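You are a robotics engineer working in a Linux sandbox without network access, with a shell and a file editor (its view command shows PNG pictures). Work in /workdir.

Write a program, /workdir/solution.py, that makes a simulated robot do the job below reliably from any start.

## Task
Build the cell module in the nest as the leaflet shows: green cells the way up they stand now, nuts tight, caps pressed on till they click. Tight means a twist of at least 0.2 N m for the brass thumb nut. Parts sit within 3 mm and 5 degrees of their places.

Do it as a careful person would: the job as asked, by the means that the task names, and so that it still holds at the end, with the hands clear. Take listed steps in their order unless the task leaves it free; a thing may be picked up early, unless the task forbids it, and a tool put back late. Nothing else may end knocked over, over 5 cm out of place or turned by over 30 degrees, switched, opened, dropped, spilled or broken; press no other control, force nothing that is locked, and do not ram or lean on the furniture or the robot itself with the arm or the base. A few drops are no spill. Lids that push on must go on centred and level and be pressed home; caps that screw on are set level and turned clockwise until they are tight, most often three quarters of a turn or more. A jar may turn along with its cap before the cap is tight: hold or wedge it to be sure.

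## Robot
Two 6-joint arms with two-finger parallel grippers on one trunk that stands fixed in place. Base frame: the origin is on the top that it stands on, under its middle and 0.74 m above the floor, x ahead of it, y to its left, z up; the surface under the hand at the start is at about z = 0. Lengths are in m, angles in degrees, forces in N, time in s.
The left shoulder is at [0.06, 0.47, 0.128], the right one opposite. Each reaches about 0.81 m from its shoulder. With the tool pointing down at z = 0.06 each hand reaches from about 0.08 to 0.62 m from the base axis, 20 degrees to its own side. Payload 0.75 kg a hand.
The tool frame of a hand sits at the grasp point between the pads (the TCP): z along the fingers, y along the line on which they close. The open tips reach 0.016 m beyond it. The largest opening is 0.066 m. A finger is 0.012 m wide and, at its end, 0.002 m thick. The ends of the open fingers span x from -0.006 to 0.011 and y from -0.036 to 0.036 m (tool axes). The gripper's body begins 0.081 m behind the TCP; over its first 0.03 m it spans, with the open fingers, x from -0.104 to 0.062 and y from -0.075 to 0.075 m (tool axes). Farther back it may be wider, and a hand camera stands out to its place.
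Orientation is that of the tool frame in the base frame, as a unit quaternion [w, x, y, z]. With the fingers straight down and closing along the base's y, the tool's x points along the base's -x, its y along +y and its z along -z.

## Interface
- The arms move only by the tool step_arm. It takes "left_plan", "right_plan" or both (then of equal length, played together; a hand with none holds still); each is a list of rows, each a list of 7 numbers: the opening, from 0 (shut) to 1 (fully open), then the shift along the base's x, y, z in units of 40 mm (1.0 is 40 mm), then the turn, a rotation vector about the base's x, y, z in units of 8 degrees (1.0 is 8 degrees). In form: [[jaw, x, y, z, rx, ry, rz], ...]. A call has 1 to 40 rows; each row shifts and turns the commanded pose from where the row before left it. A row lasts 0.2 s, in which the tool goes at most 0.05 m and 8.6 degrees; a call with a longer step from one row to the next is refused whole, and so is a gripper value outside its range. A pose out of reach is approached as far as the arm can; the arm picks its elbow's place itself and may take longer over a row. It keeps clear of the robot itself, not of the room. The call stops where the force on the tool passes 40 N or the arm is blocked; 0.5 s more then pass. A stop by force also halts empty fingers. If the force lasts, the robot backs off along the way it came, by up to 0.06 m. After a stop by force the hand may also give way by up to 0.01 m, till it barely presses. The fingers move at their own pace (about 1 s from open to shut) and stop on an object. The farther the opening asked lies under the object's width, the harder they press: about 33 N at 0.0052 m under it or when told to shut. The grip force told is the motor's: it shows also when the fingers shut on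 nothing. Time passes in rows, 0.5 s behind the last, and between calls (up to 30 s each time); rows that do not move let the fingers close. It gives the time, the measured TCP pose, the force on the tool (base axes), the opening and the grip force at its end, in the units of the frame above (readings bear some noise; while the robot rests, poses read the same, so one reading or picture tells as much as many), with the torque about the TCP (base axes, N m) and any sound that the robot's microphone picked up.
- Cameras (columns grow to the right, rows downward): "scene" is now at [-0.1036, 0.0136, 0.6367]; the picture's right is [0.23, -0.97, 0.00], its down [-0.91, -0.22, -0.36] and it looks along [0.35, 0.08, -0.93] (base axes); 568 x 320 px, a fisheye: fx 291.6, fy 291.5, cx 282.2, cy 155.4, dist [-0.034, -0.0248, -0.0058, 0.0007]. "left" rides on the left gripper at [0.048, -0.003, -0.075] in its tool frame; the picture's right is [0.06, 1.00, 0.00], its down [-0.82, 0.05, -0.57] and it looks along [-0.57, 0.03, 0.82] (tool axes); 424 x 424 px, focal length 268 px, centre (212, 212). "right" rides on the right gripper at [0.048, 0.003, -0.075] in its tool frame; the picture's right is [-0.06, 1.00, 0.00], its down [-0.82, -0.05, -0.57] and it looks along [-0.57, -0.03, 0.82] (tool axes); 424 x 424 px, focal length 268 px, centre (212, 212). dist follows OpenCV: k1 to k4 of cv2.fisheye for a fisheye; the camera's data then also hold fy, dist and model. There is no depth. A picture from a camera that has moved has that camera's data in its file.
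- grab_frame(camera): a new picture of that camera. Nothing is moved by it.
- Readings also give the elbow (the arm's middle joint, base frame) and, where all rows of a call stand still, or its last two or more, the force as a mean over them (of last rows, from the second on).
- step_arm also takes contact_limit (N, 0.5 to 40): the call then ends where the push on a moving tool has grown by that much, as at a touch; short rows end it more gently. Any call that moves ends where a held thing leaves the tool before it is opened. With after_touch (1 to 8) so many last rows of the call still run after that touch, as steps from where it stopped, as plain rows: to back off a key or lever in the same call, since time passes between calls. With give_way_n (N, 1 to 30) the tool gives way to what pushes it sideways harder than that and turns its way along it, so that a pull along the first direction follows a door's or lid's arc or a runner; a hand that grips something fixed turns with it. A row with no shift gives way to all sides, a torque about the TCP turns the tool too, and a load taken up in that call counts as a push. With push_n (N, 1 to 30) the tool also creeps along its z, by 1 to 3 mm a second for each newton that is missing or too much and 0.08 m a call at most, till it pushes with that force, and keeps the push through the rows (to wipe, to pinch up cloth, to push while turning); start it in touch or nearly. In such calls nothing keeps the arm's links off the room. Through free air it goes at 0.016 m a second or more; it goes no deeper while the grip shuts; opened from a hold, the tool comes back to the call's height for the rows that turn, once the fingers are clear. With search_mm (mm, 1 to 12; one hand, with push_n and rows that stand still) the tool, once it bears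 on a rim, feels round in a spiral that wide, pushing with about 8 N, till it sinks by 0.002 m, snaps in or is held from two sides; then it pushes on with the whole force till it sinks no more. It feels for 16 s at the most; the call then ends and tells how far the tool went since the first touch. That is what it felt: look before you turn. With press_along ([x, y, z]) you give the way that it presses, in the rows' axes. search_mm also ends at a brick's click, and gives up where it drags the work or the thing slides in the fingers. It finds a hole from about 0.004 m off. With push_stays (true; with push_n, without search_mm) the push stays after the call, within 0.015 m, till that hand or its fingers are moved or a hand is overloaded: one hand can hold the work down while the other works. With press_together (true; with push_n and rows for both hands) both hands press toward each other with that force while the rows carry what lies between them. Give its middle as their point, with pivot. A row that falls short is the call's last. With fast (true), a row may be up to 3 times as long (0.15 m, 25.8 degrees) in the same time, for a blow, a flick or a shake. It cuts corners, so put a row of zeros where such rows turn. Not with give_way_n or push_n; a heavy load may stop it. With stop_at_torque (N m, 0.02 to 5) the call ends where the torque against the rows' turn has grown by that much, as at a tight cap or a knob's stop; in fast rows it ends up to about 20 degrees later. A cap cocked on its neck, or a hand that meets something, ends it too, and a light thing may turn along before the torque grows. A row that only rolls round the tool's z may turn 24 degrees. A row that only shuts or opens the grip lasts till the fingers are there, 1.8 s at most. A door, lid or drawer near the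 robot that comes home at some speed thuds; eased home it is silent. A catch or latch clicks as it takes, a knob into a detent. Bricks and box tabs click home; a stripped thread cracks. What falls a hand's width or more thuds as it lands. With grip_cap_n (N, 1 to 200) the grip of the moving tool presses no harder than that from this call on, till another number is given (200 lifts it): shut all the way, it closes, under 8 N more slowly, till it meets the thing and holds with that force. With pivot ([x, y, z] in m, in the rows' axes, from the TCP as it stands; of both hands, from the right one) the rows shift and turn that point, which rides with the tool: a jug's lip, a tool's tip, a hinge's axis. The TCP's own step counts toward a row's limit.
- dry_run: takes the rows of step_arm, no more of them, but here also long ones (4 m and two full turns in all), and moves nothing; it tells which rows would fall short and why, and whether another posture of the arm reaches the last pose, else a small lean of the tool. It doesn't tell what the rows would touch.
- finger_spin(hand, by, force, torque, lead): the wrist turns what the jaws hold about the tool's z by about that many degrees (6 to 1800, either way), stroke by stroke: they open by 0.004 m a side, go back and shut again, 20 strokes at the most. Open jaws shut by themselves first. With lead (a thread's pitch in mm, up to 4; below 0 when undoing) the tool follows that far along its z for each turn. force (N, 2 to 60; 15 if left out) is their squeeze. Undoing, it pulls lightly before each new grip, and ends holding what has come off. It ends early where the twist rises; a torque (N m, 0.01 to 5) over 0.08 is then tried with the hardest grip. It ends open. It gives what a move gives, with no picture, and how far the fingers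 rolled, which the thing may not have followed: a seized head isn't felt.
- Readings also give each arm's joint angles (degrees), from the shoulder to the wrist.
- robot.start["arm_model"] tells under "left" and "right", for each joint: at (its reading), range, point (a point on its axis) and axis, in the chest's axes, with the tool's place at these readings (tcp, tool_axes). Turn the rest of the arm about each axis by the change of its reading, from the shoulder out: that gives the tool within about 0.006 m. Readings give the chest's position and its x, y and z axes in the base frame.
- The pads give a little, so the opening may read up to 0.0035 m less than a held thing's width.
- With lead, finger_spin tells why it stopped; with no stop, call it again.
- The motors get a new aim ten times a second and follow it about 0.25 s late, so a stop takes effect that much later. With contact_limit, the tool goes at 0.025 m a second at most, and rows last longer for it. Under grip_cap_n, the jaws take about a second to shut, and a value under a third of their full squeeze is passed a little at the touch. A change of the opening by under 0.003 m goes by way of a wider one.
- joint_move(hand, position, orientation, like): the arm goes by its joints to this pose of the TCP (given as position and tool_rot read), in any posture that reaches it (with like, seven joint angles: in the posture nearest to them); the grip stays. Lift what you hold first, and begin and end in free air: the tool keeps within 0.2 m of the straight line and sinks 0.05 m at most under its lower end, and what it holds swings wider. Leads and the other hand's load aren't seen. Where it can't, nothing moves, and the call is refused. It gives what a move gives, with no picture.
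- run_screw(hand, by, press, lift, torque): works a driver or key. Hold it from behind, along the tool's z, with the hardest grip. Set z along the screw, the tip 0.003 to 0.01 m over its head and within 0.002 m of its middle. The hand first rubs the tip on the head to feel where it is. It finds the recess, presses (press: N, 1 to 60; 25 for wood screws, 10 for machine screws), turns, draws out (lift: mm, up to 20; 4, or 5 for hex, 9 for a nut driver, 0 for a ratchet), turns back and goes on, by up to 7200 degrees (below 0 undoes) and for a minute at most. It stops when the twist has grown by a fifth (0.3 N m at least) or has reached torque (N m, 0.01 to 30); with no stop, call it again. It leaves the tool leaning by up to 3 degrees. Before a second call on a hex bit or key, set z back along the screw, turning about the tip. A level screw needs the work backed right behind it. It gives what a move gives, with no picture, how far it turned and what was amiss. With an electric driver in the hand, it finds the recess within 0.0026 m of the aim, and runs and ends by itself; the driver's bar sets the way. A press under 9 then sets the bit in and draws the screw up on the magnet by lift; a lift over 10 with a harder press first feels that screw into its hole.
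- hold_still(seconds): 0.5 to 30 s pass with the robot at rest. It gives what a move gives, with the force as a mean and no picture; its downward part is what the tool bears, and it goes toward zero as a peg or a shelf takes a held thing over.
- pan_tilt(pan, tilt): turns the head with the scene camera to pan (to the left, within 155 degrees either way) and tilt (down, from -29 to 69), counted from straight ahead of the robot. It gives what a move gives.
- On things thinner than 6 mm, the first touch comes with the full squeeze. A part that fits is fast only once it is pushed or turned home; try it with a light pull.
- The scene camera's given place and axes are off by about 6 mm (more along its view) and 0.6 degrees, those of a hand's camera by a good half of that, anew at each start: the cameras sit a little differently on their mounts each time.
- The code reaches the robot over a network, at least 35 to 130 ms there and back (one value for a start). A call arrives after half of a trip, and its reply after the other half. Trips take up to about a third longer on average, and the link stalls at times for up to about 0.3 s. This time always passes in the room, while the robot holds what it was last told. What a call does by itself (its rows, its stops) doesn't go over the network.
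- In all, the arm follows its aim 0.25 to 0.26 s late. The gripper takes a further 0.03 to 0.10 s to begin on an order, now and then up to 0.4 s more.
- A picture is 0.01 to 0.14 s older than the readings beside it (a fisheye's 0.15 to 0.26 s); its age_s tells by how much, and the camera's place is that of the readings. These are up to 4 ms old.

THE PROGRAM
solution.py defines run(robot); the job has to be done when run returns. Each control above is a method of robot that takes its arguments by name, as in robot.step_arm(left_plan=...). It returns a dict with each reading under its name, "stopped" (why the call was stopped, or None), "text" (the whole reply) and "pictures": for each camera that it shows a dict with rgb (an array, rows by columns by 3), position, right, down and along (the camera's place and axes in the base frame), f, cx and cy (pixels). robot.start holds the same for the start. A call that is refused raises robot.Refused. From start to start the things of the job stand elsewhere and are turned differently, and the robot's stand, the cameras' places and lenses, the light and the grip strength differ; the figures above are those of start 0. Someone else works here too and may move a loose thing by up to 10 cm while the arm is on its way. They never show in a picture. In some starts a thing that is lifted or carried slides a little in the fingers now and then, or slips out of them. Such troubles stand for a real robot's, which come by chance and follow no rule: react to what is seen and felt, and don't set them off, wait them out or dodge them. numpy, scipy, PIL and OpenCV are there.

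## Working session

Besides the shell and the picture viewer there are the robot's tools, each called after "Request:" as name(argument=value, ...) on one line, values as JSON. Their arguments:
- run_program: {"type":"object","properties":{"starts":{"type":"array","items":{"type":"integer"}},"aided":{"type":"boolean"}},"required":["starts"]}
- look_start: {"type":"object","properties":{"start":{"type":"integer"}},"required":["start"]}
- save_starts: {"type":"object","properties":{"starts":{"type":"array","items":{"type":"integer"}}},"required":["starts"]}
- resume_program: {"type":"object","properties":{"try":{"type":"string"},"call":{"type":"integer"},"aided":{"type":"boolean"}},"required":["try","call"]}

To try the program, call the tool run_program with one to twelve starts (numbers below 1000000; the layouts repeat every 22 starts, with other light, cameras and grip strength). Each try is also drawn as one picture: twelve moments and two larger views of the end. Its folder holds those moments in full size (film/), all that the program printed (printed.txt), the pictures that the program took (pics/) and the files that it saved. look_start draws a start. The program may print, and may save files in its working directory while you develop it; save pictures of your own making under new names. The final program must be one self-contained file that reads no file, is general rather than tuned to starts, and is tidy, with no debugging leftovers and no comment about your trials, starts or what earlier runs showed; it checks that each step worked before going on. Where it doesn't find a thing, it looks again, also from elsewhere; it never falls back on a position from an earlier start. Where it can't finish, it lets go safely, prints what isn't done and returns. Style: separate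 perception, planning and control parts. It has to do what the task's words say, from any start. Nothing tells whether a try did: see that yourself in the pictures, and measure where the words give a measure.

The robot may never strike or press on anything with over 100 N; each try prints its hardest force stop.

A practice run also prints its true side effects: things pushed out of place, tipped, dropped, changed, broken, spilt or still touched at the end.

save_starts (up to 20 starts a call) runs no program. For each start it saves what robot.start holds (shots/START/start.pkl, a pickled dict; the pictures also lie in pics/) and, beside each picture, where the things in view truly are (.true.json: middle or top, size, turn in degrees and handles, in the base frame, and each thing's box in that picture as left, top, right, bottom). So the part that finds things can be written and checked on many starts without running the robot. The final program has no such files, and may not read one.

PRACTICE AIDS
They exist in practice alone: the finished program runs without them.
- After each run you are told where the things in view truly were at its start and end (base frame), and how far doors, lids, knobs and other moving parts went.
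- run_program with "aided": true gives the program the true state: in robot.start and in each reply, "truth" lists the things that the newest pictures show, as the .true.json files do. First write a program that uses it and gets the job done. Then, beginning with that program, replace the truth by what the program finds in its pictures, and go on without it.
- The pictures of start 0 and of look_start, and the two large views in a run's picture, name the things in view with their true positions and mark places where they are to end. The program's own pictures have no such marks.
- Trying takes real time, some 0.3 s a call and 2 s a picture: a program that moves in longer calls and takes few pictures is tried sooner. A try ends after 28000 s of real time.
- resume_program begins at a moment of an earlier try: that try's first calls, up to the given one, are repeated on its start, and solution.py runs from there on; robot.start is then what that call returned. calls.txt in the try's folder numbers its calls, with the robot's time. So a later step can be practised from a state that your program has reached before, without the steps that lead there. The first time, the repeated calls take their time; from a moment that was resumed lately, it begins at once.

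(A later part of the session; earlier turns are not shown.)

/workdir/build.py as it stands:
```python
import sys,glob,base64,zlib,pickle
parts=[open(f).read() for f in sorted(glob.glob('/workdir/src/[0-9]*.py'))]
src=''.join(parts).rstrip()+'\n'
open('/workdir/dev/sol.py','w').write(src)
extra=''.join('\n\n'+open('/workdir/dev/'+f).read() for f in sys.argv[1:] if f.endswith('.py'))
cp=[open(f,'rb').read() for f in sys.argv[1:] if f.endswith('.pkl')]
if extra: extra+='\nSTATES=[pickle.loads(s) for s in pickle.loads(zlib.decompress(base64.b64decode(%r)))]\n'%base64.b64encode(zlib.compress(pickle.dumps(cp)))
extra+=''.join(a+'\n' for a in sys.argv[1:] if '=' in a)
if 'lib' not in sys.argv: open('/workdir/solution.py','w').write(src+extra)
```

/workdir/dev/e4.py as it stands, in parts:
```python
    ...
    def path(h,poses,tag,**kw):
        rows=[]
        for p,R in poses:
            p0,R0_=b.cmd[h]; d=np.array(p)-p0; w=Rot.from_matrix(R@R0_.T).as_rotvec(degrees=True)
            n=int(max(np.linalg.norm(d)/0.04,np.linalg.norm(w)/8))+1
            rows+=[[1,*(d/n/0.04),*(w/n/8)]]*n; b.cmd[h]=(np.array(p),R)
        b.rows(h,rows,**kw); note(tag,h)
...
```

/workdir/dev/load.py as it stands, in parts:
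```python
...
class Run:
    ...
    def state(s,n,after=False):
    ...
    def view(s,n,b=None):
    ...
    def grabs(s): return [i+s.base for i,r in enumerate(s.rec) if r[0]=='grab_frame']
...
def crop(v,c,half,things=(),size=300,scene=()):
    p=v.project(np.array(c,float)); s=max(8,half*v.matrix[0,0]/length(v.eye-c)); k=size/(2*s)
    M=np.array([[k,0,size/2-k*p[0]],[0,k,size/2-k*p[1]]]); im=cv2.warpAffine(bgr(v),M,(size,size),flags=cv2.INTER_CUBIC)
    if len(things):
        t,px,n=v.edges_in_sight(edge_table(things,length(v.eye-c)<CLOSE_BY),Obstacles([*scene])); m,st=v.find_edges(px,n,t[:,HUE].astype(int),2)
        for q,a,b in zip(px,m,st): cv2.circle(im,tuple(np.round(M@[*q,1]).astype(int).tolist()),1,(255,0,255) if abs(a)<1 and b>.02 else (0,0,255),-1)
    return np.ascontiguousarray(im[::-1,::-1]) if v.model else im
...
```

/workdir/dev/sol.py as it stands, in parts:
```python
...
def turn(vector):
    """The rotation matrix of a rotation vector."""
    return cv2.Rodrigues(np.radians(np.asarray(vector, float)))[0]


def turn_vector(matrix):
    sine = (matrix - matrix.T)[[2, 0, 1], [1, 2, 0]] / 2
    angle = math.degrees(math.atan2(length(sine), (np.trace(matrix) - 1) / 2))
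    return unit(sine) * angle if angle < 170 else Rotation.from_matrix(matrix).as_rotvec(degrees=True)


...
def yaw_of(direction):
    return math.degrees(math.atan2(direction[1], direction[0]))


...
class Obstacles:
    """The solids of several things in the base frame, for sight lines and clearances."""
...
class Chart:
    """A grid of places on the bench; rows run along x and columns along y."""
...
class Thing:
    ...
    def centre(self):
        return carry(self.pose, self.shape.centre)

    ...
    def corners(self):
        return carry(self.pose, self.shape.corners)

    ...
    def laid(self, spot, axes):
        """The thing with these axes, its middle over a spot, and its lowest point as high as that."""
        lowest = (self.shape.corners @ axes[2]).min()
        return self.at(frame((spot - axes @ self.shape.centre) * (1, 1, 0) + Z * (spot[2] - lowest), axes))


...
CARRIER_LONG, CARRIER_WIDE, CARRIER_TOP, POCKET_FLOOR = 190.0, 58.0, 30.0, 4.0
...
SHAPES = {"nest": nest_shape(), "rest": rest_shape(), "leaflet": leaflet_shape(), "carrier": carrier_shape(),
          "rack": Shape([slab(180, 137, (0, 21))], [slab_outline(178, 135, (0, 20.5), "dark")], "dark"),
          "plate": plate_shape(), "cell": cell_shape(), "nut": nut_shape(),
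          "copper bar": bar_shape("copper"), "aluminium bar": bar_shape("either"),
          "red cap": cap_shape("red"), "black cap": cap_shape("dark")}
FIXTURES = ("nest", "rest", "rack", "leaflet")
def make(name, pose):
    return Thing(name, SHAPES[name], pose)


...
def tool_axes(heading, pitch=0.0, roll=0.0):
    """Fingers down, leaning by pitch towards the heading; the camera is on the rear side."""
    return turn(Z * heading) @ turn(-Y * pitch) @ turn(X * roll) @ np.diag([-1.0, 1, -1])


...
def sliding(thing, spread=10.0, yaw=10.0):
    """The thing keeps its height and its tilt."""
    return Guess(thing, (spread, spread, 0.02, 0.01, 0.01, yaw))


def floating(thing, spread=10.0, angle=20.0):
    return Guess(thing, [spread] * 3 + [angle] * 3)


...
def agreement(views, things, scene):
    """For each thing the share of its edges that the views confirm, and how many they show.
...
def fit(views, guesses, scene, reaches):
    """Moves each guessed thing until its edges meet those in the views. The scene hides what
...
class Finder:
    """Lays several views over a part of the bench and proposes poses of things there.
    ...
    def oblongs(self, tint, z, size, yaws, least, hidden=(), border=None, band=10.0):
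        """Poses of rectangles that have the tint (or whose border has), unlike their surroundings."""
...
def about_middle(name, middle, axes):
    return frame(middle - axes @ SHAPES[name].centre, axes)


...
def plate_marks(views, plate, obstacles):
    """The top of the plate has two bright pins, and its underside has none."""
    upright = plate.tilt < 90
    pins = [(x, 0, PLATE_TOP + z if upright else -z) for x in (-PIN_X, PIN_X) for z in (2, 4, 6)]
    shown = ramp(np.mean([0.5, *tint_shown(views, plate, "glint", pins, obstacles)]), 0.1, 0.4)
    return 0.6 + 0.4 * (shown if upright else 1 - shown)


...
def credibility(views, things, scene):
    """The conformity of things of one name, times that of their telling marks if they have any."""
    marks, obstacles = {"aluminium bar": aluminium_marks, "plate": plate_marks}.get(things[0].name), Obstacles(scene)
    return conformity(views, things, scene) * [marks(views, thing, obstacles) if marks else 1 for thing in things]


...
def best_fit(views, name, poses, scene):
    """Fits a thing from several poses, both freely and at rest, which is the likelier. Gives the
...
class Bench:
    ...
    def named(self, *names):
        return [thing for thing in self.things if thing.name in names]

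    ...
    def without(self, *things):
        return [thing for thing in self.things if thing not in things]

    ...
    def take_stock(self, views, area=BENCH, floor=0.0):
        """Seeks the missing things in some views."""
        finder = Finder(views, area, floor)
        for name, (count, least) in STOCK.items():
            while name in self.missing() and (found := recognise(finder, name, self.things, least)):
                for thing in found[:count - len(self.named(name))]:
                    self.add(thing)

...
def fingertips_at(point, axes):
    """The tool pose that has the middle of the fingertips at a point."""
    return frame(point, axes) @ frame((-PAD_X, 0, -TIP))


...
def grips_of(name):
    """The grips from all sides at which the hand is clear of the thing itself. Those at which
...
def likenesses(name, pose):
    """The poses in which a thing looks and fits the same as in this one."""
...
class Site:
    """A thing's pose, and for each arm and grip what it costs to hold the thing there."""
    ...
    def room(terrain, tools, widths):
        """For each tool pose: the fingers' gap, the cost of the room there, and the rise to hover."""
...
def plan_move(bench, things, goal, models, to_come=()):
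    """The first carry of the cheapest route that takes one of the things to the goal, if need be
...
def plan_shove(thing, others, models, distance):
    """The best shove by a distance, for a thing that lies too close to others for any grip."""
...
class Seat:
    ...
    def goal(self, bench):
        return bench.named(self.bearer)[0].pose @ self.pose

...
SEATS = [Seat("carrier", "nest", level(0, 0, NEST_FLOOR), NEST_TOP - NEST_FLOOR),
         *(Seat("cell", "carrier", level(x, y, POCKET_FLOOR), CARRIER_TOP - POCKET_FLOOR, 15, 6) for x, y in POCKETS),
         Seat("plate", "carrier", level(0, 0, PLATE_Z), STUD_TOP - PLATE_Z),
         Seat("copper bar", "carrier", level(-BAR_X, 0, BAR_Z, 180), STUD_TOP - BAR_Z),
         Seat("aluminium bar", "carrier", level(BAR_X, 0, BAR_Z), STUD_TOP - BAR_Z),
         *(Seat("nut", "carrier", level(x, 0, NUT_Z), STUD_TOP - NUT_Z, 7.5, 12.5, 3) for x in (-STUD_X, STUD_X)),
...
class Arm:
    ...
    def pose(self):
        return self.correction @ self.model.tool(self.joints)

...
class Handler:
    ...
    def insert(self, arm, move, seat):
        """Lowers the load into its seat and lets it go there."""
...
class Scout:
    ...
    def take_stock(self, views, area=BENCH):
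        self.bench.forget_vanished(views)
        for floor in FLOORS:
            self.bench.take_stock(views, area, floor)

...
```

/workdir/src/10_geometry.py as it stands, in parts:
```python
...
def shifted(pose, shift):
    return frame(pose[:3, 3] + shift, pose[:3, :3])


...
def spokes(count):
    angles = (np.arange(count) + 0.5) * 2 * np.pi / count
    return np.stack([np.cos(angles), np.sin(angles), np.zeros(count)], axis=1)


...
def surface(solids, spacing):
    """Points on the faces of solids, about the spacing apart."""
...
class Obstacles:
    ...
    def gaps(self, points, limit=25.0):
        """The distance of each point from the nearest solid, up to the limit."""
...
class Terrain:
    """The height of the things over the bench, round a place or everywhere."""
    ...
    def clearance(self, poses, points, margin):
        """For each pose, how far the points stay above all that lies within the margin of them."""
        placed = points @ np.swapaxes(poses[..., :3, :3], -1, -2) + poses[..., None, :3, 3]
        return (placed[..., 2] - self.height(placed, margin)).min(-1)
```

View /workdir/tmp/m.png

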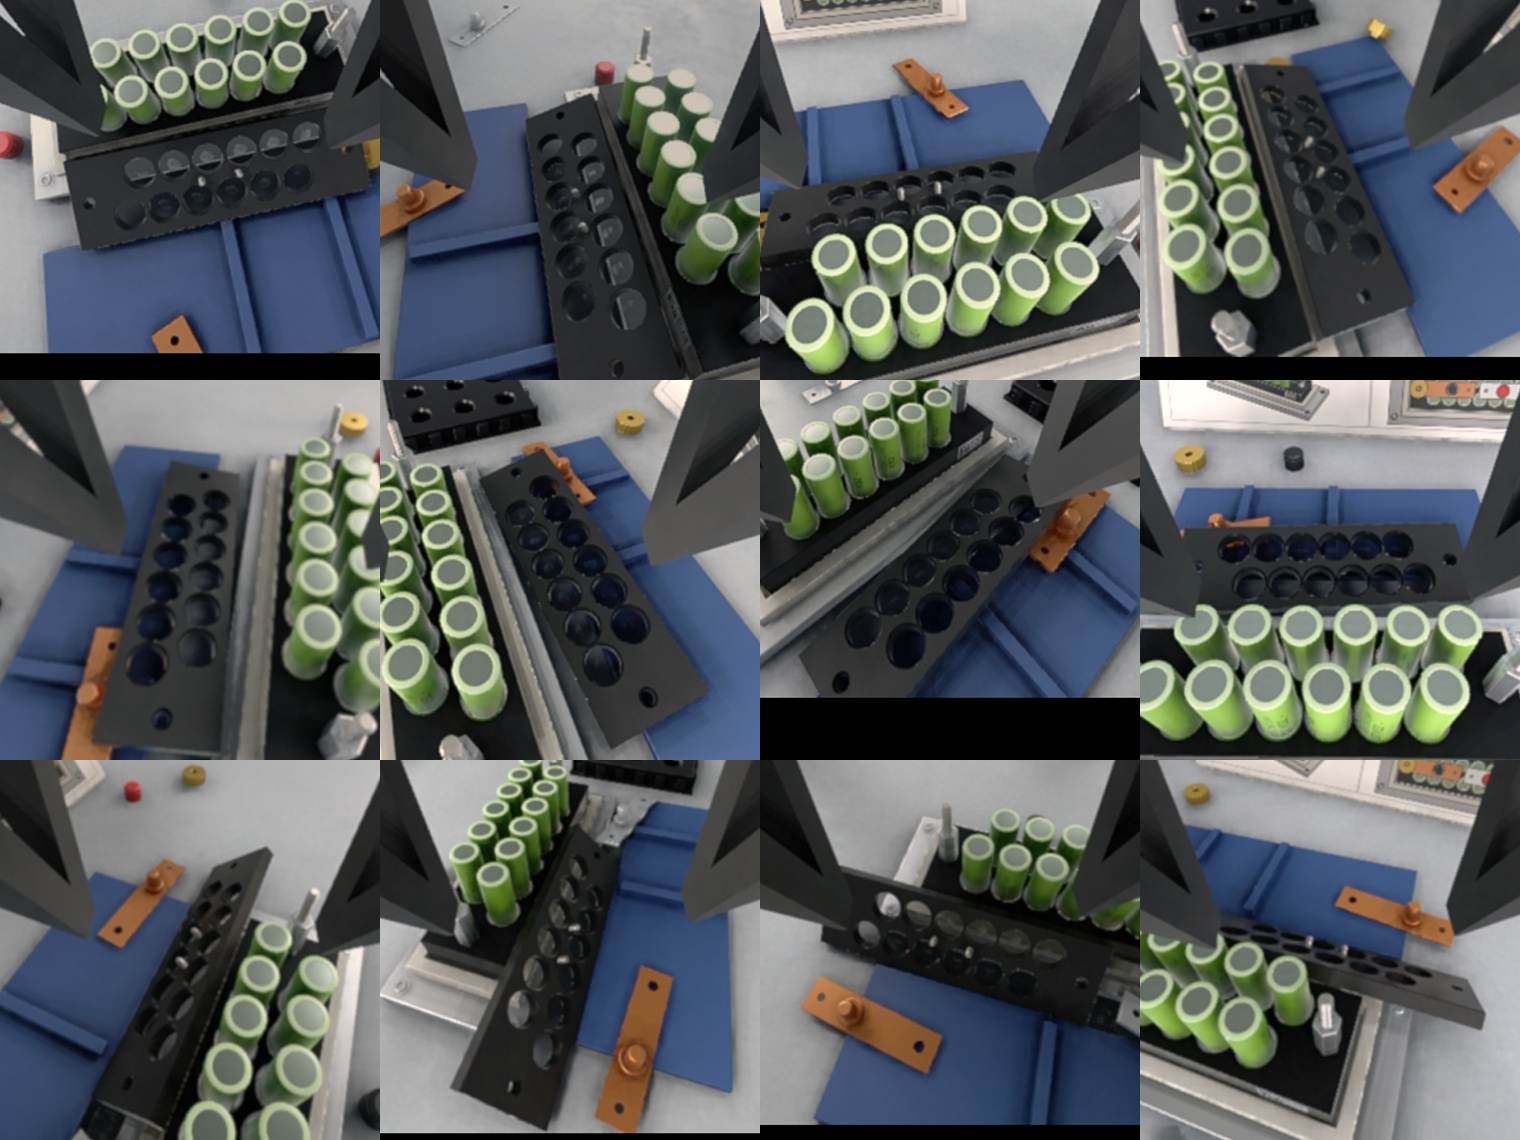

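```bash
cd /workdir/dev; cat > a6.py <<'E'
from load import *
import sol
rows=[]
for nm,a,c in (('041_start86',403,(338,49,25)),('041_start88',464,(361,-50,15)),('041_start91',449,(330,-63,27))):
    R=Run(nm); gs=[g for g in R.grabs() if g>a]
    b=R.state(a); vs=[R.view(j,b) for j in gs[:4]]; place=np.array(c,float); known=b.bench.things; allf=[]
    for floor in (0,18,36):
        f=Finder(vs,Chart(place[:2]-170,place[:2]+170,2.0),floor)
        shape=SHAPES['plate']; hidden=[t for t in known if t.name=='leaflet' or t.shape.tint=='dark']
        size=np.array([CARRIER_LONG,CARRIER_WIDE])+3
        pl=f.oblongs('dark',5,size,np.arange(0,180,4.),0.2,hidden)
        for p in pl:
            poses=[about_middle('plate',p[:3,3]+Z*(floor+5),p[:3,:3]@turn(X*r)) for r in (0,25,-25,50,-50,90,-90,130,-130,155,-155,180)]
            t0=time.time(); s,t=best_fit(vs,'plate',poses,known); allf.append((s,t))
            print(nm,floor,p[:2,3],round(yaw_of(p[:3,0])),'%.2f'%s,t.centre.round(),round(t.tilt),agreement(vs,[t],known),round(plate_marks(vs,t,Obstacles(known)),2),'%.1f'%(time.time()-t0))
    t=max(allf,key=lambda x:x[0])[1]
    rows.append(np.hstack([crop(v,c,130,[t],380,known) for v in vs]))
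cv2.imwrite('/workdir/tmp/m.png',np.vstack(rows))
E
python a6.py
```

```text
041_start86 0 [336.  55.] 88 0.33 [339.  53.   5.] 0 (array([0.5]), array([193.86])) 0.7 0.9
041_start86 0 [332.  -5.] 88 0.30 [336.  -6.  12.] 180 (array([0.31]), array([253.34])) 1.0 0.9
041_start86 0 [332. 115.] 92 0.18 [331. 116.  29.] 90 (array([0.18]), array([253.7])) 1.0 0.9
041_start86 0 [328. -65.] 84 0.10 [327. -63.  18.] 29 (array([0.15]), array([266.98])) 1.0 0.4
041_start86 18 [332.  51.] 88 0.56 [332.  51.  22.] 19 (array([0.57]), array([328.95])) 1.0 1.0
041_start86 18 [336. 111.] 88 0.25 [338. 113.  18.] 166 (array([0.26]), array([248.17])) 1.0 0.9
041_start86 18 [332. -13.] 88 0.28 [332. -14.  21.] 160 (array([0.32]), array([306.99])) 1.0 0.9
041_start86 18 [332. 171.] 92 0.24 [330. 173.  23.] 26 (array([0.22]), array([249.64])) 1.0 0.5
041_start86 36 [332.  55.] 88 0.34 [336.  55.  35.] 175 (array([0.35]), array([288.36])) 1.0 1.0
041_start86 36 [328.  -5.] 84 0.23 [328.  -8.  41.] 131 (array([0.24]), array([347.76])) 1.0 1.0
041_start86 36 [336. 115.] 88 0.31 [332. 111.  27.] 166 (array([0.32]), array([343.23])) 1.0 1.2
041_start88 0 [363. -60.] 88 0.34 [355. -54.  12.] 166 (array([0.35]), array([309.67])) 1.0 0.8
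041_start88 0 [359.   0.] 92 0.28 [355.  -6.  12.] 166 (array([0.29]), array([268.14])) 1.0 0.9
041_start88 0 [ 359. -120.] 88 0.22 [ 355. -119.   12.] 166 (array([0.25]), array([326.67])) 1.0 0.9
041_start88 18 [359. -52.] 92 0.40 [355. -52.  22.] 154 (array([0.41]), array([294.12])) 1.0 1.0
041_start88 18 [ 363. -112.] 92 0.37 [ 355. -110.   23.] 152 (array([0.37]), array([308.87])) 1.0 0.9
041_start88 18 [355.   8.] 96 0.29 [357.   8.  22.] 180 (array([0.3]), array([276.61])) 1.0 0.9
041_start88 36 [351. -52.] 92 0.25 [351. -50.  29.] 166 (array([0.26]), array([350.24])) 1.0 1.0
041_start88 36 [347.   8.] 92 0.27 [347.   8.  39.] 131 (array([0.28]), array([303.44])) 1.0 0.9
041_start88 36 [ 355. -112.] 92 0.23 [ 353. -113.   41.] 158 (array([0.26]), array([325.88])) 0.95 0.9
041_start91 0 [320. -61.] 88 0.27 [324. -58.  26.] 130 (array([0.28]), array([386.4])) 1.0 0.8
041_start91 0 [324.  -1.] 88 0.37 [324.   1.  26.] 131 (array([0.38]), array([324.75])) 1.0 0.7
041_start91 0 [ 320. -125.] 88 0.18 [ 324. -122.   26.] 130 (array([0.19]), array([354.96])) 0.99 0.8
041_start91 0 [328.  59.] 88 0.18 [327.  56.  16.] 27 (array([0.18]), array([152.4])) 1.0 0.4
041_start91 18 [324. -57.] 88 0.52 [324. -62.  23.] 46 (array([0.53]), array([378.75])) 1.0 0.8
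041_start91 18 [328.   3.] 84 0.20 [321.   4.  22.] 155 (array([0.21]), array([220.18])) 1.0 1.0
041_start91 18 [ 320. -117.] 88 0.42 [ 324. -116.   24.] 134 (array([0.42]), array([367.03])) 1.0 0.8
041_start91 18 [332.  63.] 88 0.25 [328.  66.  21.] 0 (array([0.2]), array([164.66])) 1.0 0.5
041_start91 36 [328. -57.] 88 0.19 [325. -58.  34.] 166 (array([0.19]), array([280.08])) 1.0 1.0
041_start91 36 [332.   3.] 88 0.16 [329.  -3.  42.] 152 (array([0.17]), array([324.72])) 1.0 0.9
041_start91 36 [ 324. -117.] 88 0.16 [ 324. -116.   41.] 25 (array([0.22]), array([331.36])) 0.9 0.8
041_start91 36 [336.  63.] 84 0.16 [331.  58.  27.] 0 (array([0.13]), array([201.21])) 1.0 0.6
```

View /workdir/tmp/m.png

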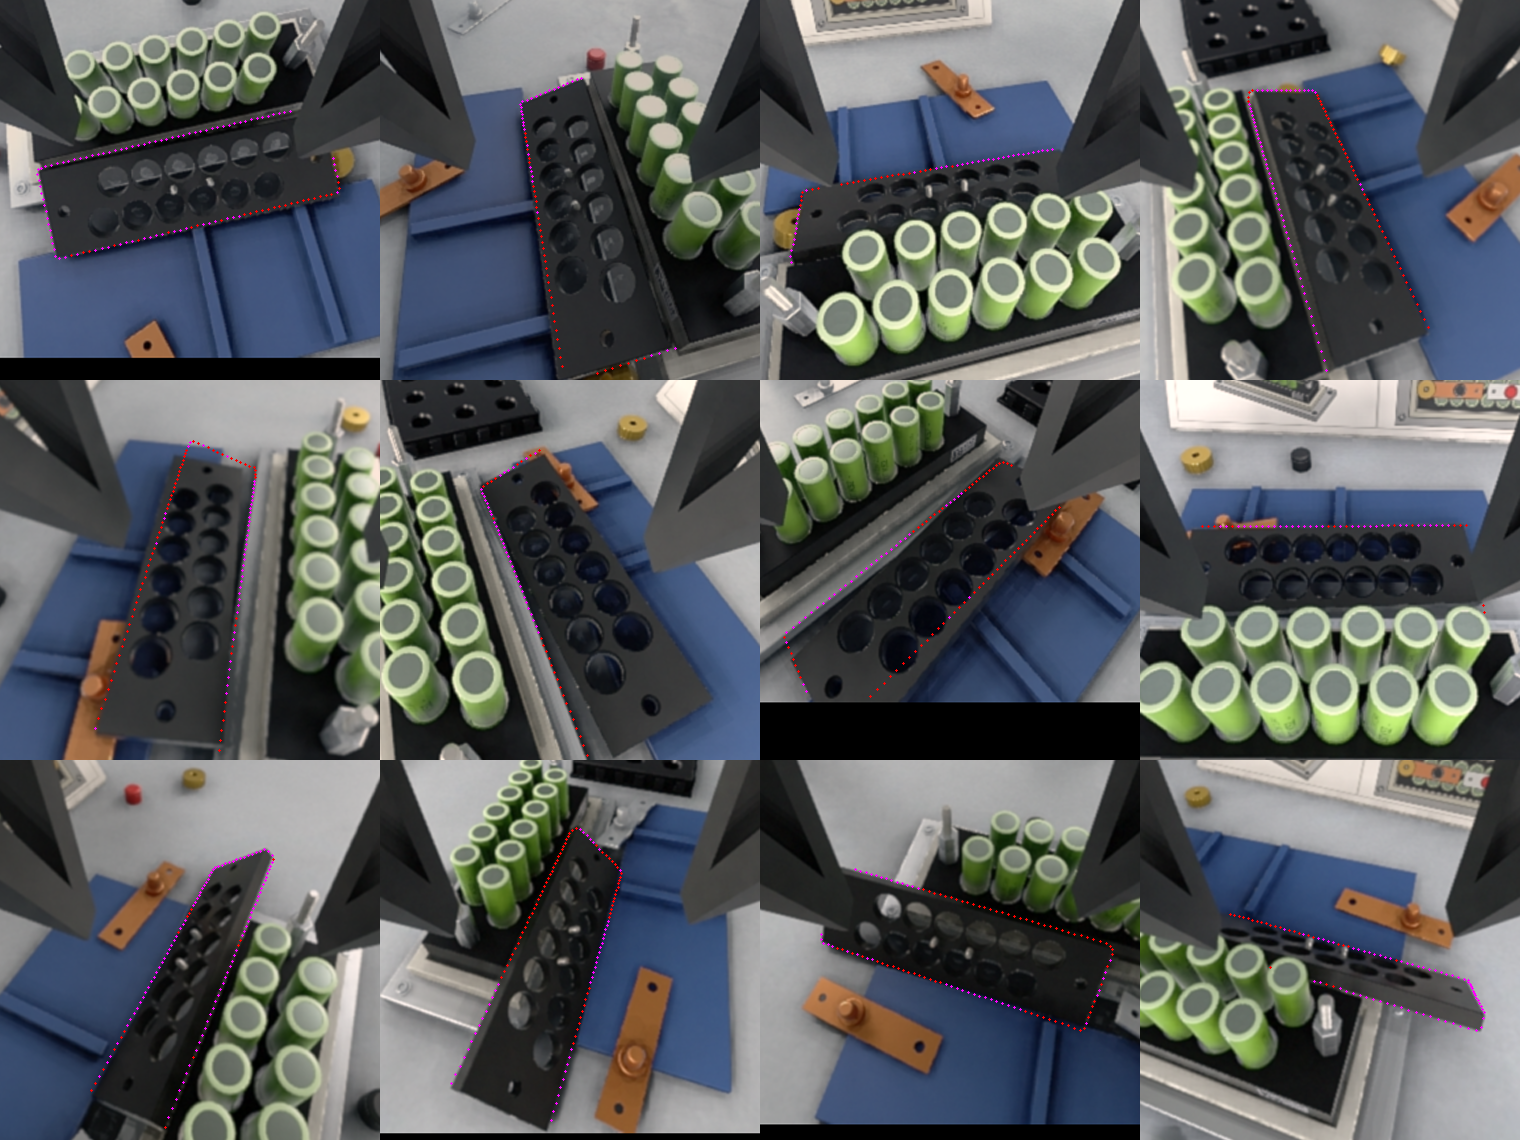

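```bash
cd /workdir; cat > /tmp/e3.py <<'E'
import sys; sys.path.insert(0,'/workdir/dev'); from ed import sub
sub('35','''        return [[make(name, place).laid(place[:3, 3], place[:3, :3] @ turn(X * roll)).pose
                 for roll in ((0, 180) if name == "plate" else (0, -90, 90))] for place in places]''',
'''        flat, leaning = (0, 180) if name == "plate" else (0, -90, 90), range(20, 360, 32) if finder.floor else ()
        return [[*(make(name, place).laid(place[:3, 3], place[:3, :3] @ turn(X * roll)).pose for roll in flat),
                 *(about_middle(name, place[:3, 3] + shape.centre, place[:3, :3] @ turn(X * roll)) for roll in leaning)]
                for place in places]''')
sub('35','''        fit(views, [sliding(thing) for thing in free], scene, (24, 16, 10, 6))
''','''        fit(views, [floating(thing, 4, 4) if thing.centre[2] > 20 and name not in FIXTURES else sliding(thing) for thing in free],
            scene, (24, 16, 10, 6))
''')
E
python /tmp/e3.py; python build.py lib; cd dev; cat > a5.py <<'E'
from load import *
import sol
for nm,a,c in (('041_start86',403,(338,49,25)),('041_start88',464,(361,-50,15)),('041_start91',449,(330,-63,27))):
    R=Run(nm); gs=[g for g in R.grabs() if g>a]
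    for k in range(1 if '86' in nm else 2):
        b=R.state(a); vs=[R.view(j,b) for j in gs[4*k:4*k+4]]; place=np.array(c,float); t0=time.time()
        b.scout.take_stock(vs,Chart(place[:2]-170,place[:2]+170,2.0))
        print(nm,gs[4*k:4*k+4],c,[(t.centre.round(1),turn_vector(t.pose[:3,:3]).round(),round(t.tilt),credibility(vs,[t],b.bench.without(t)).round(2)) for t in b.bench.named('plate')],'%.1f'%(time.time()-t0),flush=True)
        for t in b.bench.named('plate'):
            t0=time.time(); m=plan_move(b.bench,[t],SEATS[13].goal(b.bench),b.rig.models); print('  move',m and (m.cost,m.final,m.grip[:3,3],m.width),'%.1f'%(time.time()-t0))
            if not m:
                for d in (40,20,80,130):
                    s=plan_shove(t,b.bench.without(t),b.rig.models,d); print('  shove',d,s and (s.cost,s.start[:3,3],s.end[:3,3]),'%.1f'%(time.time()-t0))
E
python a5.py
```

```text
041_start86 [406, 408, 410, 414] (338, 49, 25) [(array([332. ,  50.9,  22.5]), array([15., 12., 89.]), 17, array([0.6]))] 3.2
  move None 0.8
  shove 40 None 1.2
  shove 20 None 1.9
  shove 80 None 2.1
  shove 130 None 2.3
041_start88 [467, 470, 472, 474] (361, -50, 15) [] 9.0
041_start88 [477, 480, 482, 484] (361, -50, 15) [] 9.5
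041_start91 [452, 455, 457, 459] (330, -63, 27) [(array([323.9, -61.7,  23.5]), array([36., 36., 84.]), 46, array([0.52]))] 4.3
  move None 0.0
  shove 40 None 0.4
  shove 20 None 0.7
  shove 80 None 1.0
  shove 130 None 1.3
041_start91 [462, 465, 467, 469] (330, -63, 27) [(array([323.8, -59.9,  24.2]), array([35., 36., 84.]), 46, array([0.66]))] 4.1
  move None 0.0
  shove 40 None 0.3
  shove 20 None 0.9
  shove 80 None 1.2
  shove 130 None 1.5
```

```bash
cd /workdir; cat > /tmp/e4.py <<'E'
import sys; sys.path.insert(0,'/workdir/dev'); from ed import sub
sub('35','''        fit(views, [floating(thing, 4, 4) if thing.centre[2] > 20 and name not in FIXTURES else sliding(thing) for thing in free],
            scene, (24, 16, 10, 6))
''','''        fit(views, [sliding(thing) for thing in free], scene, (24, 16, 10, 6))
''')
E
python /tmp/e4.py; python build.py lib; cd dev; cat > a7.py <<'E'
from load import *
for nm,a,c in (('041_start86',403,(338,49,25)),('041_start91',449,(330,-63,27))):
    R=Run(nm); gs=[g for g in R.grabs() if g>a]
    b=R.state(a); vs=[R.view(j,b) for j in gs[:4]]; place=np.array(c,float)
    b.scout.take_stock(vs,Chart(place[:2]-170,place[:2]+170,2.0))
    thing=b.bench.named('plate')[0]; others=b.bench.without(thing); models=b.rig.models
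    print(nm,thing.centre,thing.tilt,yaw_of(thing.pose[:3,0]))
    for distance in (40,80):
      around, everything = Terrain(others, thing.centre), Terrain([*others, thing], thing.centre)
      contact = np.append(thing.centre[:2], min(thing.centre[2] + 5, thing.corners[:, 2].max() - 4))
      stances = [tool_axes(*angles) for angles in itertools.product(range(0, 360, 30), (-20, 0, 20, 35), (-20, 0, 20))]
      skin, shut, shoves = surface(thing.shape.solids, 3.0), np.zeros(len(stances)), []
      print(' now',around.clearance(thing.pose,skin,0))
      for way in spokes(48):
        slid = np.linspace(shifted(thing.pose, 6 * way), shifted(thing.pose, distance * way), 40)
        cl=around.clearance(slid, skin, 0).min()
        if cl<-12: continue
        behind = contact - np.arange(0, 120, 2)[:, None] * way
        tips = behind[np.argmax(Obstacles([thing]).gaps(behind) > 9)] + np.linspace(0, distance + 6, 8)[:, None] * way
        strokes = np.array([[fingertips_at(tip, axes) for axes in stances] for tip in tips])
        print('  ',distance,round(yaw_of(way)),'%.1f'%cl,Site(thing.name, likenesses(thing.name, slid[-1]), grips_of(thing.name), others, models).costs.min(),Site.room(everything, strokes[0], shut)[1].min(),np.max([Site.room(around, tools, shut)[1] for tools in strokes[1:]], axis=0).min())
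E
python a7.py; cat ../src/10_geometry.py
```

```text
041_start86 [331.97  51.02  22.49] 18.18725795977135 89.89918425007596
 now -0.8360771950651937
   40 4 -5.4 6.347536979432674 inf inf
   40 11 -5.5 5.748844651039525 inf inf
   40 19 -5.6 5.701287622913583 inf inf
   40 26 -5.8 5.237177299342189 inf inf
   40 34 -5.8 5.187682933619511 inf inf
   40 41 -6.0 5.1517573991060255 inf inf
   40 49 -6.0 5.129148719291794 inf inf
   40 56 -6.1 5.118914256349907 inf inf
   40 64 -6.2 5.118062989682803 inf inf
   40 71 -6.2 5.11825108519666 0.0 inf
   40 79 -6.2 5.733845295068075 0.0 0.0
   40 86 -1.9 8.183251836815312 0.0 0.0
   40 -86 -0.5 8.263566261904547 0.0 0.0
   40 -79 -4.9 6.922398475101243 0.0 0.0
   40 -71 -5.1 5.728897656883138 0.0 inf
   40 -64 -5.2 5.386467885194998 inf inf
   40 -56 -5.2 5.397148648840116 inf inf
   40 -49 -5.2 5.402288960938086 inf inf
   40 -41 -5.2 5.401242503703517 inf inf
   40 -34 -5.2 5.394154632783924 inf inf
   40 -26 -5.2 5.381943756692797 inf inf
   40 -19 -5.2 5.9492535826234985 inf inf
   40 -11 -5.3 5.918684685513551 inf inf
   40 -4 -5.3 6.30919153259206 inf inf
 now -0.8360771950651937
   80 11 -9.1 5.900584975281981 inf inf
   80 19 -6.9 5.3907537176075975 inf inf
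   80 26 -7.1 5.330322287927774 inf inf
   80 34 -7.2 5.294079641390828 inf inf
   80 41 -7.5 5.181496336126767 inf inf
   80 49 -6.7 5.6620100236537 inf inf
   80 56 -6.9 5.620724935371865 inf inf
   80 64 -10.0 6.224494562587675 inf inf
   80 71 -10.1 6.2246150965188685 0.0 inf
   80 79 -10.2 5.558106208198989 0.0 0.0
   80 86 -10.2 6.286225031952612 0.0 0.0
   80 -86 -4.2 6.32368604240716 0.0 0.0
   80 -79 -4.9 5.312645084023797 0.0 0.0
   80 -71 -5.0 5.387627523695601 0.0 inf
   80 -64 -5.2 5.423805007036386 inf inf
   80 -56 -5.2 5.753437404524786 inf inf
   80 -49 -5.2 6.038818957921712 inf inf
   80 -41 -5.4 6.736828507925098 inf inf
   80 -34 -5.7 6.824466111805022 inf inf
   80 -26 -5.6 7.313699209030836 inf inf
   80 -19 -6.0 6.8919288271069945 inf inf
   80 -11 -8.3 5.971956134673267 inf inf
041_start91 [324.03 -61.63  23.43] 45.77136277551598 89.52898990942248
 now -4.318664312627757
   40 -101 -8.2 9.962963502471169 0.0 0.0
   40 -94 -4.3 9.9715513077212 0.0 0.0
   40 -86 -4.3 9.986137201717757 0.0 0.0
   40 -79 -10.2 9.987187275837657 inf inf
 now -4.318664312627757
   80 -94 -5.6 8.30142068190545 0.0 0.0
   80 -86 -6.4 8.320512328176275 0.0 0.0
   80 -79 -10.2 8.322364675114768 inf 3.0
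"""Builds the cell module in its nest with two arms.

The file has five parts: geometry, the shapes of the things, perception, planning, and control
with the job itself. Lengths are in millimetres and angles in degrees; only the calls to the
robot use metres. A pose is a 4 x 4 matrix.
"""
import collections
import copy
import functools
import itertools
import math

import cv2
import numpy as np
from scipy.linalg import block_diag
from scipy.spatial import ConvexHull, KDTree
from scipy.spatial.transform import Rotation

# ======================================================================================
# Geometry
# ======================================================================================

X, Y, Z = np.eye(3)


def length(v):
    return np.sqrt(np.sum(np.square(v), axis=-1))


def unit(v):
    return v / np.maximum(length(v), 1e-9)[..., None]


def dot(a, b):
    return np.sum(a * b, axis=-1)


def ramp(value, low, high):
    """0 at low, 1 at high, and linear between."""
    return np.clip((value - low) / (high - low), 0, 1)


def angle_between(a, b):
    return np.degrees(np.arccos(np.clip(dot(unit(a), unit(b)), -1, 1)))


def turn(vector):
    """The rotation matrix of a rotation vector."""
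    return cv2.Rodrigues(np.radians(np.asarray(vector, float)))[0]


def turn_vector(matrix):
    sine = (matrix - matrix.T)[[2, 0, 1], [1, 2, 0]] / 2
    angle = math.degrees(math.atan2(length(sine), (np.trace(matrix) - 1) / 2))
    return unit(sine) * angle if angle < 170 else Rotation.from_matrix(matrix).as_rotvec(degrees=True)


def turn_onto(a, b):
    """The smallest rotation that takes direction a to direction b."""
    axis = np.cross(a, b)
    if length(axis) < 1e-6:
        axis = np.cross(a, X if abs(a[0]) < 0.7 else Y)
    return turn(unit(axis) * angle_between(a, b))


def frame(place=(0, 0, 0), axes=None):
    pose = np.eye(4)
    pose[:3, 3] = place
    if axes is not None:
        pose[:3, :3] = axes
    return pose


def level(x, y, z=0.0, yaw=0.0):
    return frame((x, y, z), turn(Z * yaw))


def yaw_of(direction):
    return math.degrees(math.atan2(direction[1], direction[0]))


def inverse(pose):
    return frame(-pose[:3, 3] @ pose[:3, :3], pose[:3, :3].T)


def carry(pose, points):
    return np.asarray(points) @ pose[:3, :3].T + pose[:3, 3]


def shifted(pose, shift):
    return frame(pose[:3, 3] + shift, pose[:3, :3])


def nudged(pose, step):
    """The pose shifted by step[:3] and turned about its own origin by step[3:]."""
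    return frame(pose[:3, 3] + step[:3], turn(step[3:]) @ pose[:3, :3])


def step_between(start, end):
    """The step that nudges start onto end."""
    return np.concatenate([end[:3, 3] - start[:3, 3], turn_vector(end[:3, :3] @ start[:3, :3].T)])


class Solid:
    """A convex piece of a thing."""

    FACES = 14

    def __init__(self, corners):
        self.corners = np.array(corners, float)
        planes = np.unique(ConvexHull(self.corners).equations.round(4) + 0.0, axis=0)
        self.planes = planes[np.arange(self.FACES) % len(planes)]
        self.centre = self.corners.mean(0)
        self.radius = length(self.corners - self.centre).max()


def block(xs, ys, zs):
    return Solid(list(itertools.product(xs, ys, zs)))


def slab(long, wide, zs):
    return block((-long / 2, long / 2), (-wide / 2, wide / 2), zs)


def spokes(count):
    angles = (np.arange(count) + 0.5) * 2 * np.pi / count
    return np.stack([np.cos(angles), np.sin(angles), np.zeros(count)], axis=1)


def drum(radius, zs, x=0.0):
    return Solid(np.vstack([radius * spokes(12) + (x, 0, z) for z in zs]))


def surface(solids, spacing):
    """Points on the faces of solids, about the spacing apart."""
    points = []
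    for solid in solids:
        for triangle in solid.corners[ConvexHull(solid.corners).simplices]:
            count = math.ceil(2 * length(triangle - np.roll(triangle, 1, 0)).max() / spacing)
            shares = [(a, b, count - a - b) for a in range(count + 1) for b in range(count + 1 - a)]
            points.append(np.array(shares) @ triangle / count)
    points = np.vstack([*(solid.corners for solid in solids), *points])
    return points[np.unique((points / spacing).round(), axis=0, return_index=True)[1]]


class Obstacles:
    """The solids of several things in the base frame, for sight lines and clearances."""

    def __init__(self, things):
        planes, centres, radii = [np.zeros((0, Solid.FACES, 4))], [np.zeros((0, 3))], [[]]
        for thing in things:
            planes.append(thing.shape.planes @ inverse(thing.pose))
            centres.append(carry(thing.pose, thing.shape.centres))
            radii.append(thing.shape.radii)
        self.planes, self.centres, self.radii = map(np.concatenate, (planes, centres, radii))

    def hide(self, eye, points):
        """Tells for each point whether a solid lies between it and the eye."""
        rays = unit(points - eye)
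        towards = self.centres - eye
        along = rays @ towards.T
        near = dot(towards, towards) - along ** 2 < self.radii ** 2
        ray, solid = np.nonzero(near & (along - self.radii < length(points - eye)[:, None]))
        planes = self.planes[solid]
        start = planes[..., :3] @ eye + planes[..., 3] + 0.5
        end = np.einsum("nkj,nj->nk", planes[..., :3], (points - rays)[ray]) + planes[..., 3] + 0.5
        crossing = start / np.where(start == end, 1e-9, start - end)
        enter = np.where(start > 0, np.where(end > 0, 2, crossing), 0).max(1, initial=0)
        leave = np.where(end > 0, np.where(start > 0, -1, crossing), 1).min(1, initial=1)
        hidden = np.zeros(len(points), bool)
        hidden[ray[enter < leave]] = True
        return hidden

    def gaps(self, points, limit=25.0):
        """The distance of each point from the nearest solid, up to the limit."""
        squares = (dot(points, points)[:, None] - 2 * points @ self.centres.T
                   + dot(self.centres, self.centres))
        point, solid = np.nonzero(squares < (self.radii + limit) ** 2)
        planes = self.planes[solid]
        outside = np.einsum("nkj,nj->nk", planes[..., :3], points[point]) + planes[..., 3]
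        gaps = np.full(len(points), limit)
        np.minimum.at(gaps, point, outside.max(1, initial=-np.inf))
        return gaps


class Chart:
    """A grid of places on the bench; rows run along x and columns along y."""

    def __init__(self, low, high, step):
        self.low, self.high, self.step = np.array(low, float), np.array(high, float), step
        self.shape = tuple(int(count) + 1 for count in (self.high - self.low) // step)

    def points(self, z):
        places = self.low + self.step * np.moveaxis(np.indices(self.shape), 0, -1)
        return np.dstack([places, np.full(self.shape, z)])


class Terrain:
    """The height of the things over the bench, round a place or everywhere."""

    def __init__(self, things, around=None):
        self.chart = Chart((-150, -720), (820, 720), 3.5) if around is None else Chart(around[:2] - 285, around[:2] + 285, 1.5)
        self.heights, self.widened = np.zeros(self.chart.shape, np.float32), {}
        places = self.chart.points(0)[..., :2]
        for thing in things:
            for solid in thing.shape.solids:
                cells = self.cells(carry(thing.pose, solid.corners))
                patch = tuple(slice(indices.min(), indices.max() + 1) for indices in cells)
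                planes = solid.planes @ inverse(thing.pose)
                tops = planes[:, 2] >= 0
                bounds = -(places[patch] @ planes[:, :2].T + planes[:, 3]) / (planes[:, 2] + np.where(tops, 1e-4, -1e-4))
                top, bottom = bounds[..., tops].min(-1), bounds[..., ~tops].max(-1)
                self.heights[patch] = np.maximum(self.heights[patch], np.where(top >= bottom, top, 0))

    def cells(self, points):
        return tuple(np.clip((points[..., k] - self.chart.low[k]) / self.chart.step + 0.5, 0, count - 1).astype(int)
                     for k, count in enumerate(self.chart.shape))

    def height(self, points, margin):
        """The greatest height within the margin of each point."""
        if margin not in self.widened:
            reach = round(margin / self.chart.step)
            disc = np.hypot(*np.mgrid[-reach:reach + 1, -reach:reach + 1]) < reach + 0.45
            self.widened[margin] = cv2.dilate(self.heights, disc.astype(np.uint8))
        return self.widened[margin][self.cells(points)]

    def clearance(self, poses, points, margin):
        """For each pose, how far the points stay above all that lies within the margin of them."""
        placed = points @ np.swapaxes(poses[..., :3, :3], -1, -2) + poses[..., None, :3, 3]
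        return (placed[..., 2] - self.height(placed, margin)).min(-1)
```

```bash
cd /workdir; cat > /tmp/e5.py <<'E'
import sys; sys.path.insert(0,'/workdir/dev'); from ed import sub
sub('45','''        if around.clearance(slid, skin, 0).min() < -3:
            continue
        behind = contact - np.arange(0, 70, 2)[:, None] * way''','''        if around.clearance(slid, skin, 0).min() < min(-3, around.clearance(thing.pose, skin, 0) - 1):
            continue
        behind = contact - np.arange(0, 120, 2)[:, None] * way''')
E
python /tmp/e5.py; python build.py lib; cd dev; python a5.py; cd ..; cat dev/trace.py | tail -60; ls runs/041_start86/cp403.pkl runs/041_start91/cp449.pkl
```

```text
041_start86 [406, 408, 410, 414] (338, 49, 25) [(array([332. ,  51. ,  22.5]), array([15., 13., 89.]), 18, array([0.59]))] 3.7
  move None 1.2
  shove 40 (np.float64(9.188275080703544), array([327.54, -54.75,  43.49]), array([330.54,  -8.85,  43.49])) 1.9
  shove 20 None 2.8
  shove 80 None 3.1
  shove 130 None 3.4
041_start88 [467, 470, 472, 474] (361, -50, 15) [] 7.5
041_start88 [477, 480, 482, 484] (361, -50, 15) [] 10.0
041_start91 [452, 455, 457, 459] (330, -63, 27) [(array([324. , -61.6,  23.4]), array([36., 36., 84.]), 46, array([0.52]))] 3.3
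  move None 0.0
  shove 40 (np.float64(11.158528346876201), array([335.87,  47.63,  43.47]), array([332.86,   1.73,  43.47])) 0.4
  shove 20 (np.float64(11.636779626535564), array([333.47,  44.15,  44.43]), array([331.77,  18.2 ,  44.43])) 0.8
  shove 80 None 1.1
  shove 130 None 1.4
041_start91 [462, 465, 467, 469] (330, -63, 27) [(array([323.8, -59.9,  24.4]), array([35., 37., 84.]), 46, array([0.65]))] 3.3
  move None 0.0
  shove 40 (np.float64(11.13172051562831), array([333.2 ,  45.89,  45.43]), array([330.19,  -0.01,  45.43])) 0.4
  shove 20 (np.float64(11.56833635584503), array([333.2 ,  45.89,  45.43]), array([331.5 ,  19.94,  45.43])) 0.9
  shove 80 None 1.2
  shove 130 None 1.5
    r=orig(s,arm,*a,**k); log('    bring',off(arm),arm.force); return r
@wrap(Handler,'set_down')
def _(orig,s,arm,pose,opening):
    CUR['goal']=pose; log('  set_down',P(pose)); return orig(s,arm,pose,opening)
@wrap(Bench,'confirm')
def _(orig,s,t,views):
    p=t.pose; ok=orig(s,t,views); snap('confirm',views[-1],[t],s.things); log('  confirm',t.name,ok,'%.2f'%LAST['conf'].max(),'first %.2f'%LAST['conf'][0],step_between(p,t.pose)); return ok
@wrap(Bench,'find_over')
def _(orig,s,t,goal,hi,views,hiding=()):
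    sc=orig(s,t,goal,hi,views,hiding); snap('over',views[-1],[t],[*s.things,*hiding]); m=t.corners-t.at(like_pose(t,goal,t.pose)).corners
    log('  over',t.name,'%.2f'%sc,step_between(goal,t.pose),'side %.1f up %.1f ptp %.1f'%(length(m[:,:2]).max(),m[:,2].mean(),np.ptp(m[:,2])),'slack',views[-1].slack[:3]); return sc
@wrap(Bench,'tell_ends')
def _(orig,s,t,views):
    m=end_marks(views,t,s.without(t)); r=orig(s,t,views); log('  ENDS',t.name,*m,'turned' if r else '','unsure' if t in s.unsure else '',P(t.pose)); return r
@wrap(Bench,'forget')
def _(orig,s,t):
    if t in s.things: log('  FORGET',t.name,P(t.pose))
    return orig(s,t)
@wrap(Bench,'add')
def _(orig,s,t):
    if Recorder.n>90 or t.tilt>15: log('  found',t.name,'%.2f'%getattr(t,'score',-1),P(t.pose),'tilt %.0f'%t.tilt)
    return orig(s,t)
@wrap(Arm,'roll')
def _(orig,s,a,stride,**k):
    q=s.rolled; r=orig(s,a,stride,**k)
    if a>0: log('    rolled %.1f to %.1f twist %.2f'%(s.rolled-q,s.rolled,s.twist),'%.1f'%s.opening,s.force)
    return r
@wrap(Arm,'set_fingers')
def _(orig,s,o):
    r=orig(s,o)
    if o==0: log('    shut %.1f'%s.opening,s.force)
    return r
@wrap(Scout,'look_everywhere')
def _(orig,s):
    log('EVERYWHERE',s.bench.missing()); orig(s); log('  missing',s.bench.missing())
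@wrap(Setback,'__init__')
def _(orig,s,*a):
    log('SETBACK',a[0]); orig(s,*a)
@wrap(Builder,'step')
def _(orig,s,seat):
    if len(s.bench.module)>=UPTO or Recorder.n>MAXCALLS: raise KeyboardInterrupt
    checkpoint(s,'%d %s t=%.0f'%(len(s.bench.module),seat.name,Recorder.last.get('clock',0) if hasattr(Recorder,'last') else 0))
    try: return orig(s,seat)
    except Setback: raise
    except Exception: log(traceback.format_exc()); print(traceback.format_exc()[-600:]); raise
@wrap(Builder,'__init__')
def _(orig,s,robot):
    if robot.start['clock']>1:
        eye=dict(position=[0,0,0],right=[1,0,0],down=[0,1,0],along=[0,0,1]); robot.start={**robot.start,'pictures':{h:eye for h in HANDS}}
    orig(s,robot); LAST['builder']=s
    if robot.start['clock']>1:
        j=np.concatenate([np.delete(robot.start[h+'_joint angles'],2) for h in HANDS])
        restore(s,min(STATES,key=lambda st:np.abs(np.concatenate([a['joints'] for a in st['arms']])-j).sum())); s.scout.survey=lambda pose:None
UPTO=99; MAXCALLS=2200
_run=run
def run(robot):
    try: _run(Recorder(robot))
    except KeyboardInterrupt: print('cut short at',len(LAST['builder'].bench.module))
    except Exception: log(traceback.format_exc()); print(traceback.format_exc()[-600:])
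    checkpoint(LAST['builder'],'end')
runs/041_start86/cp403.pkl
runs/041_start91/cp449.pkl
```

```bash
cd /workdir; python build.py trace.py runs/041_start86/cp403.pkl runs/041_start91/cp449.pkl UPTO=15 MAXCALLS=600; grep -n "Recorder.n" dev/trace.py | head; sed -n 401,405p runs/041_start86/calls.txt | cut -c1-150
```

```text
5:    print('[%d]'%Recorder.n,*a,file=_LOG,flush=True)
18:            except s.Refused as e: Recorder.n+=REFUSED_COUNTS; s._put((name, kw, str(e))); log('REFUSED',name,e); raise
19:            Recorder.n += 1; s._put((name, kw, s._strip(r))); Recorder.last=r
29:    return dict(n=Recorder.n,things=[(t.name,{k:v for k,v in vars(t).items() if k not in('name','shape')}) for t in th],module=[th.index(t) for t in b.bench.module],unsure=[i for i,t in enumerate(th) if t in b.bench.unsure],lost=[(t.name,t.pose) for t in b.bench.lost],heard=b.rig.heard,
32:    pickle.dump(state(b),open('cp%d.pkl'%Recorder.n,'wb')); log('CHECKPOINT',tag,'cpu %.0f'%(time.process_time()-_T0))
34:    Recorder.n=st['n']; th=[]
48:    cv2.imwrite('o%04d_%s.jpg'%(Recorder.n,tag),im[::-1,::-1] if v.model else im,[cv2.IMWRITE_JPEG_QUALITY,88])
113:    if Recorder.n>90 or t.tilt>15: log('  found',t.name,'%.2f'%getattr(t,'score',-1),P(t.pose),'tilt %.0f'%t.tilt)
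133:    if len(s.bench.module)>=UPTO or Recorder.n>MAXCALLS: raise KeyboardInterrupt
401 601.0 s step_arm
402 607.4 s step_arm
403 608.4 s step_arm
404 614.2 s step_arm
405 621.6 s step_arm
```

Request:
resume_program(try="041_start86", call=403, aided=true)

```text
start 86: the program ran to its end; ended at 1178 s after 248 calls; force stops 0; side effects: none; picture: runs/042_start86/film.png
truly, at the start (base frame, m): black cell carrier middle [0.235, -0.275, 0.042], turned -57.0 degrees; green battery cell middle [0.493, 0.238, 0.033], turned -34.0 degrees; green battery cell middle [0.452, 0.35, 0.033], turned -97.0 degrees; green battery cell middle [0.214, 0.228, 0.033], turned 85.0 degrees; green battery cell middle [0.38, 0.496, 0.033], turned -86.0 degrees; green battery cell middle [0.461, 0.386, 0.033], turned 85.0 degrees; green battery cell middle [0.106, 0.322, 0.033], turned 167.0 degrees; green battery cell middle [0.439, 0.221, 0.033], turned 0.0 degrees; green battery cell middle [0.487, 0.292, 0.033], turned 162.0 degrees; green battery cell middle [0.166, 0.306, 0.033], turned -55.0 degrees; green battery cell middle [0.22, 0.31, 0.033], turned 53.0 degrees; green battery cell middle [0.213, 0.165, 0.033], turned -85.0 degrees; green battery cell middle [0.502, 0.171, 0.033], turned 13.0 degrees; black top plate middle [0.414, -0.342, 0.009], turned 120.0 degrees; aluminium busbar middle [0.389, -0.212, 0.011], turned -134.0 degrees; copper busbar middle [0.459, 0.014, 0.016], turned 19.0 degrees
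truly, at the end (base frame, m): black cell carrier middle [0.275, 0.05, 0.054], turned -90.0 degrees; green battery cell middle [0.288, 0.055, 0.049], turned -83.0 degrees; green battery cell middle [0.263, 0.066, 0.049], turned -139.0 degrees; green battery cell middle [0.263, 0.044, 0.049], turned 55.0 degrees; green battery cell middle [0.288, 0.1, 0.049], turned -140.0 degrees; green battery cell middle [0.263, 0.089, 0.049], turned 40.0 degrees; green battery cell middle [0.263, 0.023, 0.049], turned 170.0 degrees; green battery cell middle [0.288, 0.033, 0.049], turned -30.0 degrees; green battery cell middle [0.288, 0.077, 0.049], turned 129.0 degrees; green battery cell middle [0.263, 0.11, 0.049], turned -157.0 degrees; green battery cell middle [0.288, 0.011, 0.049], turned 12.0 degrees; green battery cell middle [0.287, -0.01, 0.049], turned -56.0 degrees; green battery cell middle [0.263, 0.0, 0.049], turned 19.0 degrees; black top plate middle [0.276, 0.05, 0.08], turned -90.0 degrees; aluminium busbar middle [0.389, -0.212, 0.011], turned -134.0 degrees; copper busbar middle [0.459, 0.014, 0.016], turned 19.0 degrees
cut short at 13
```

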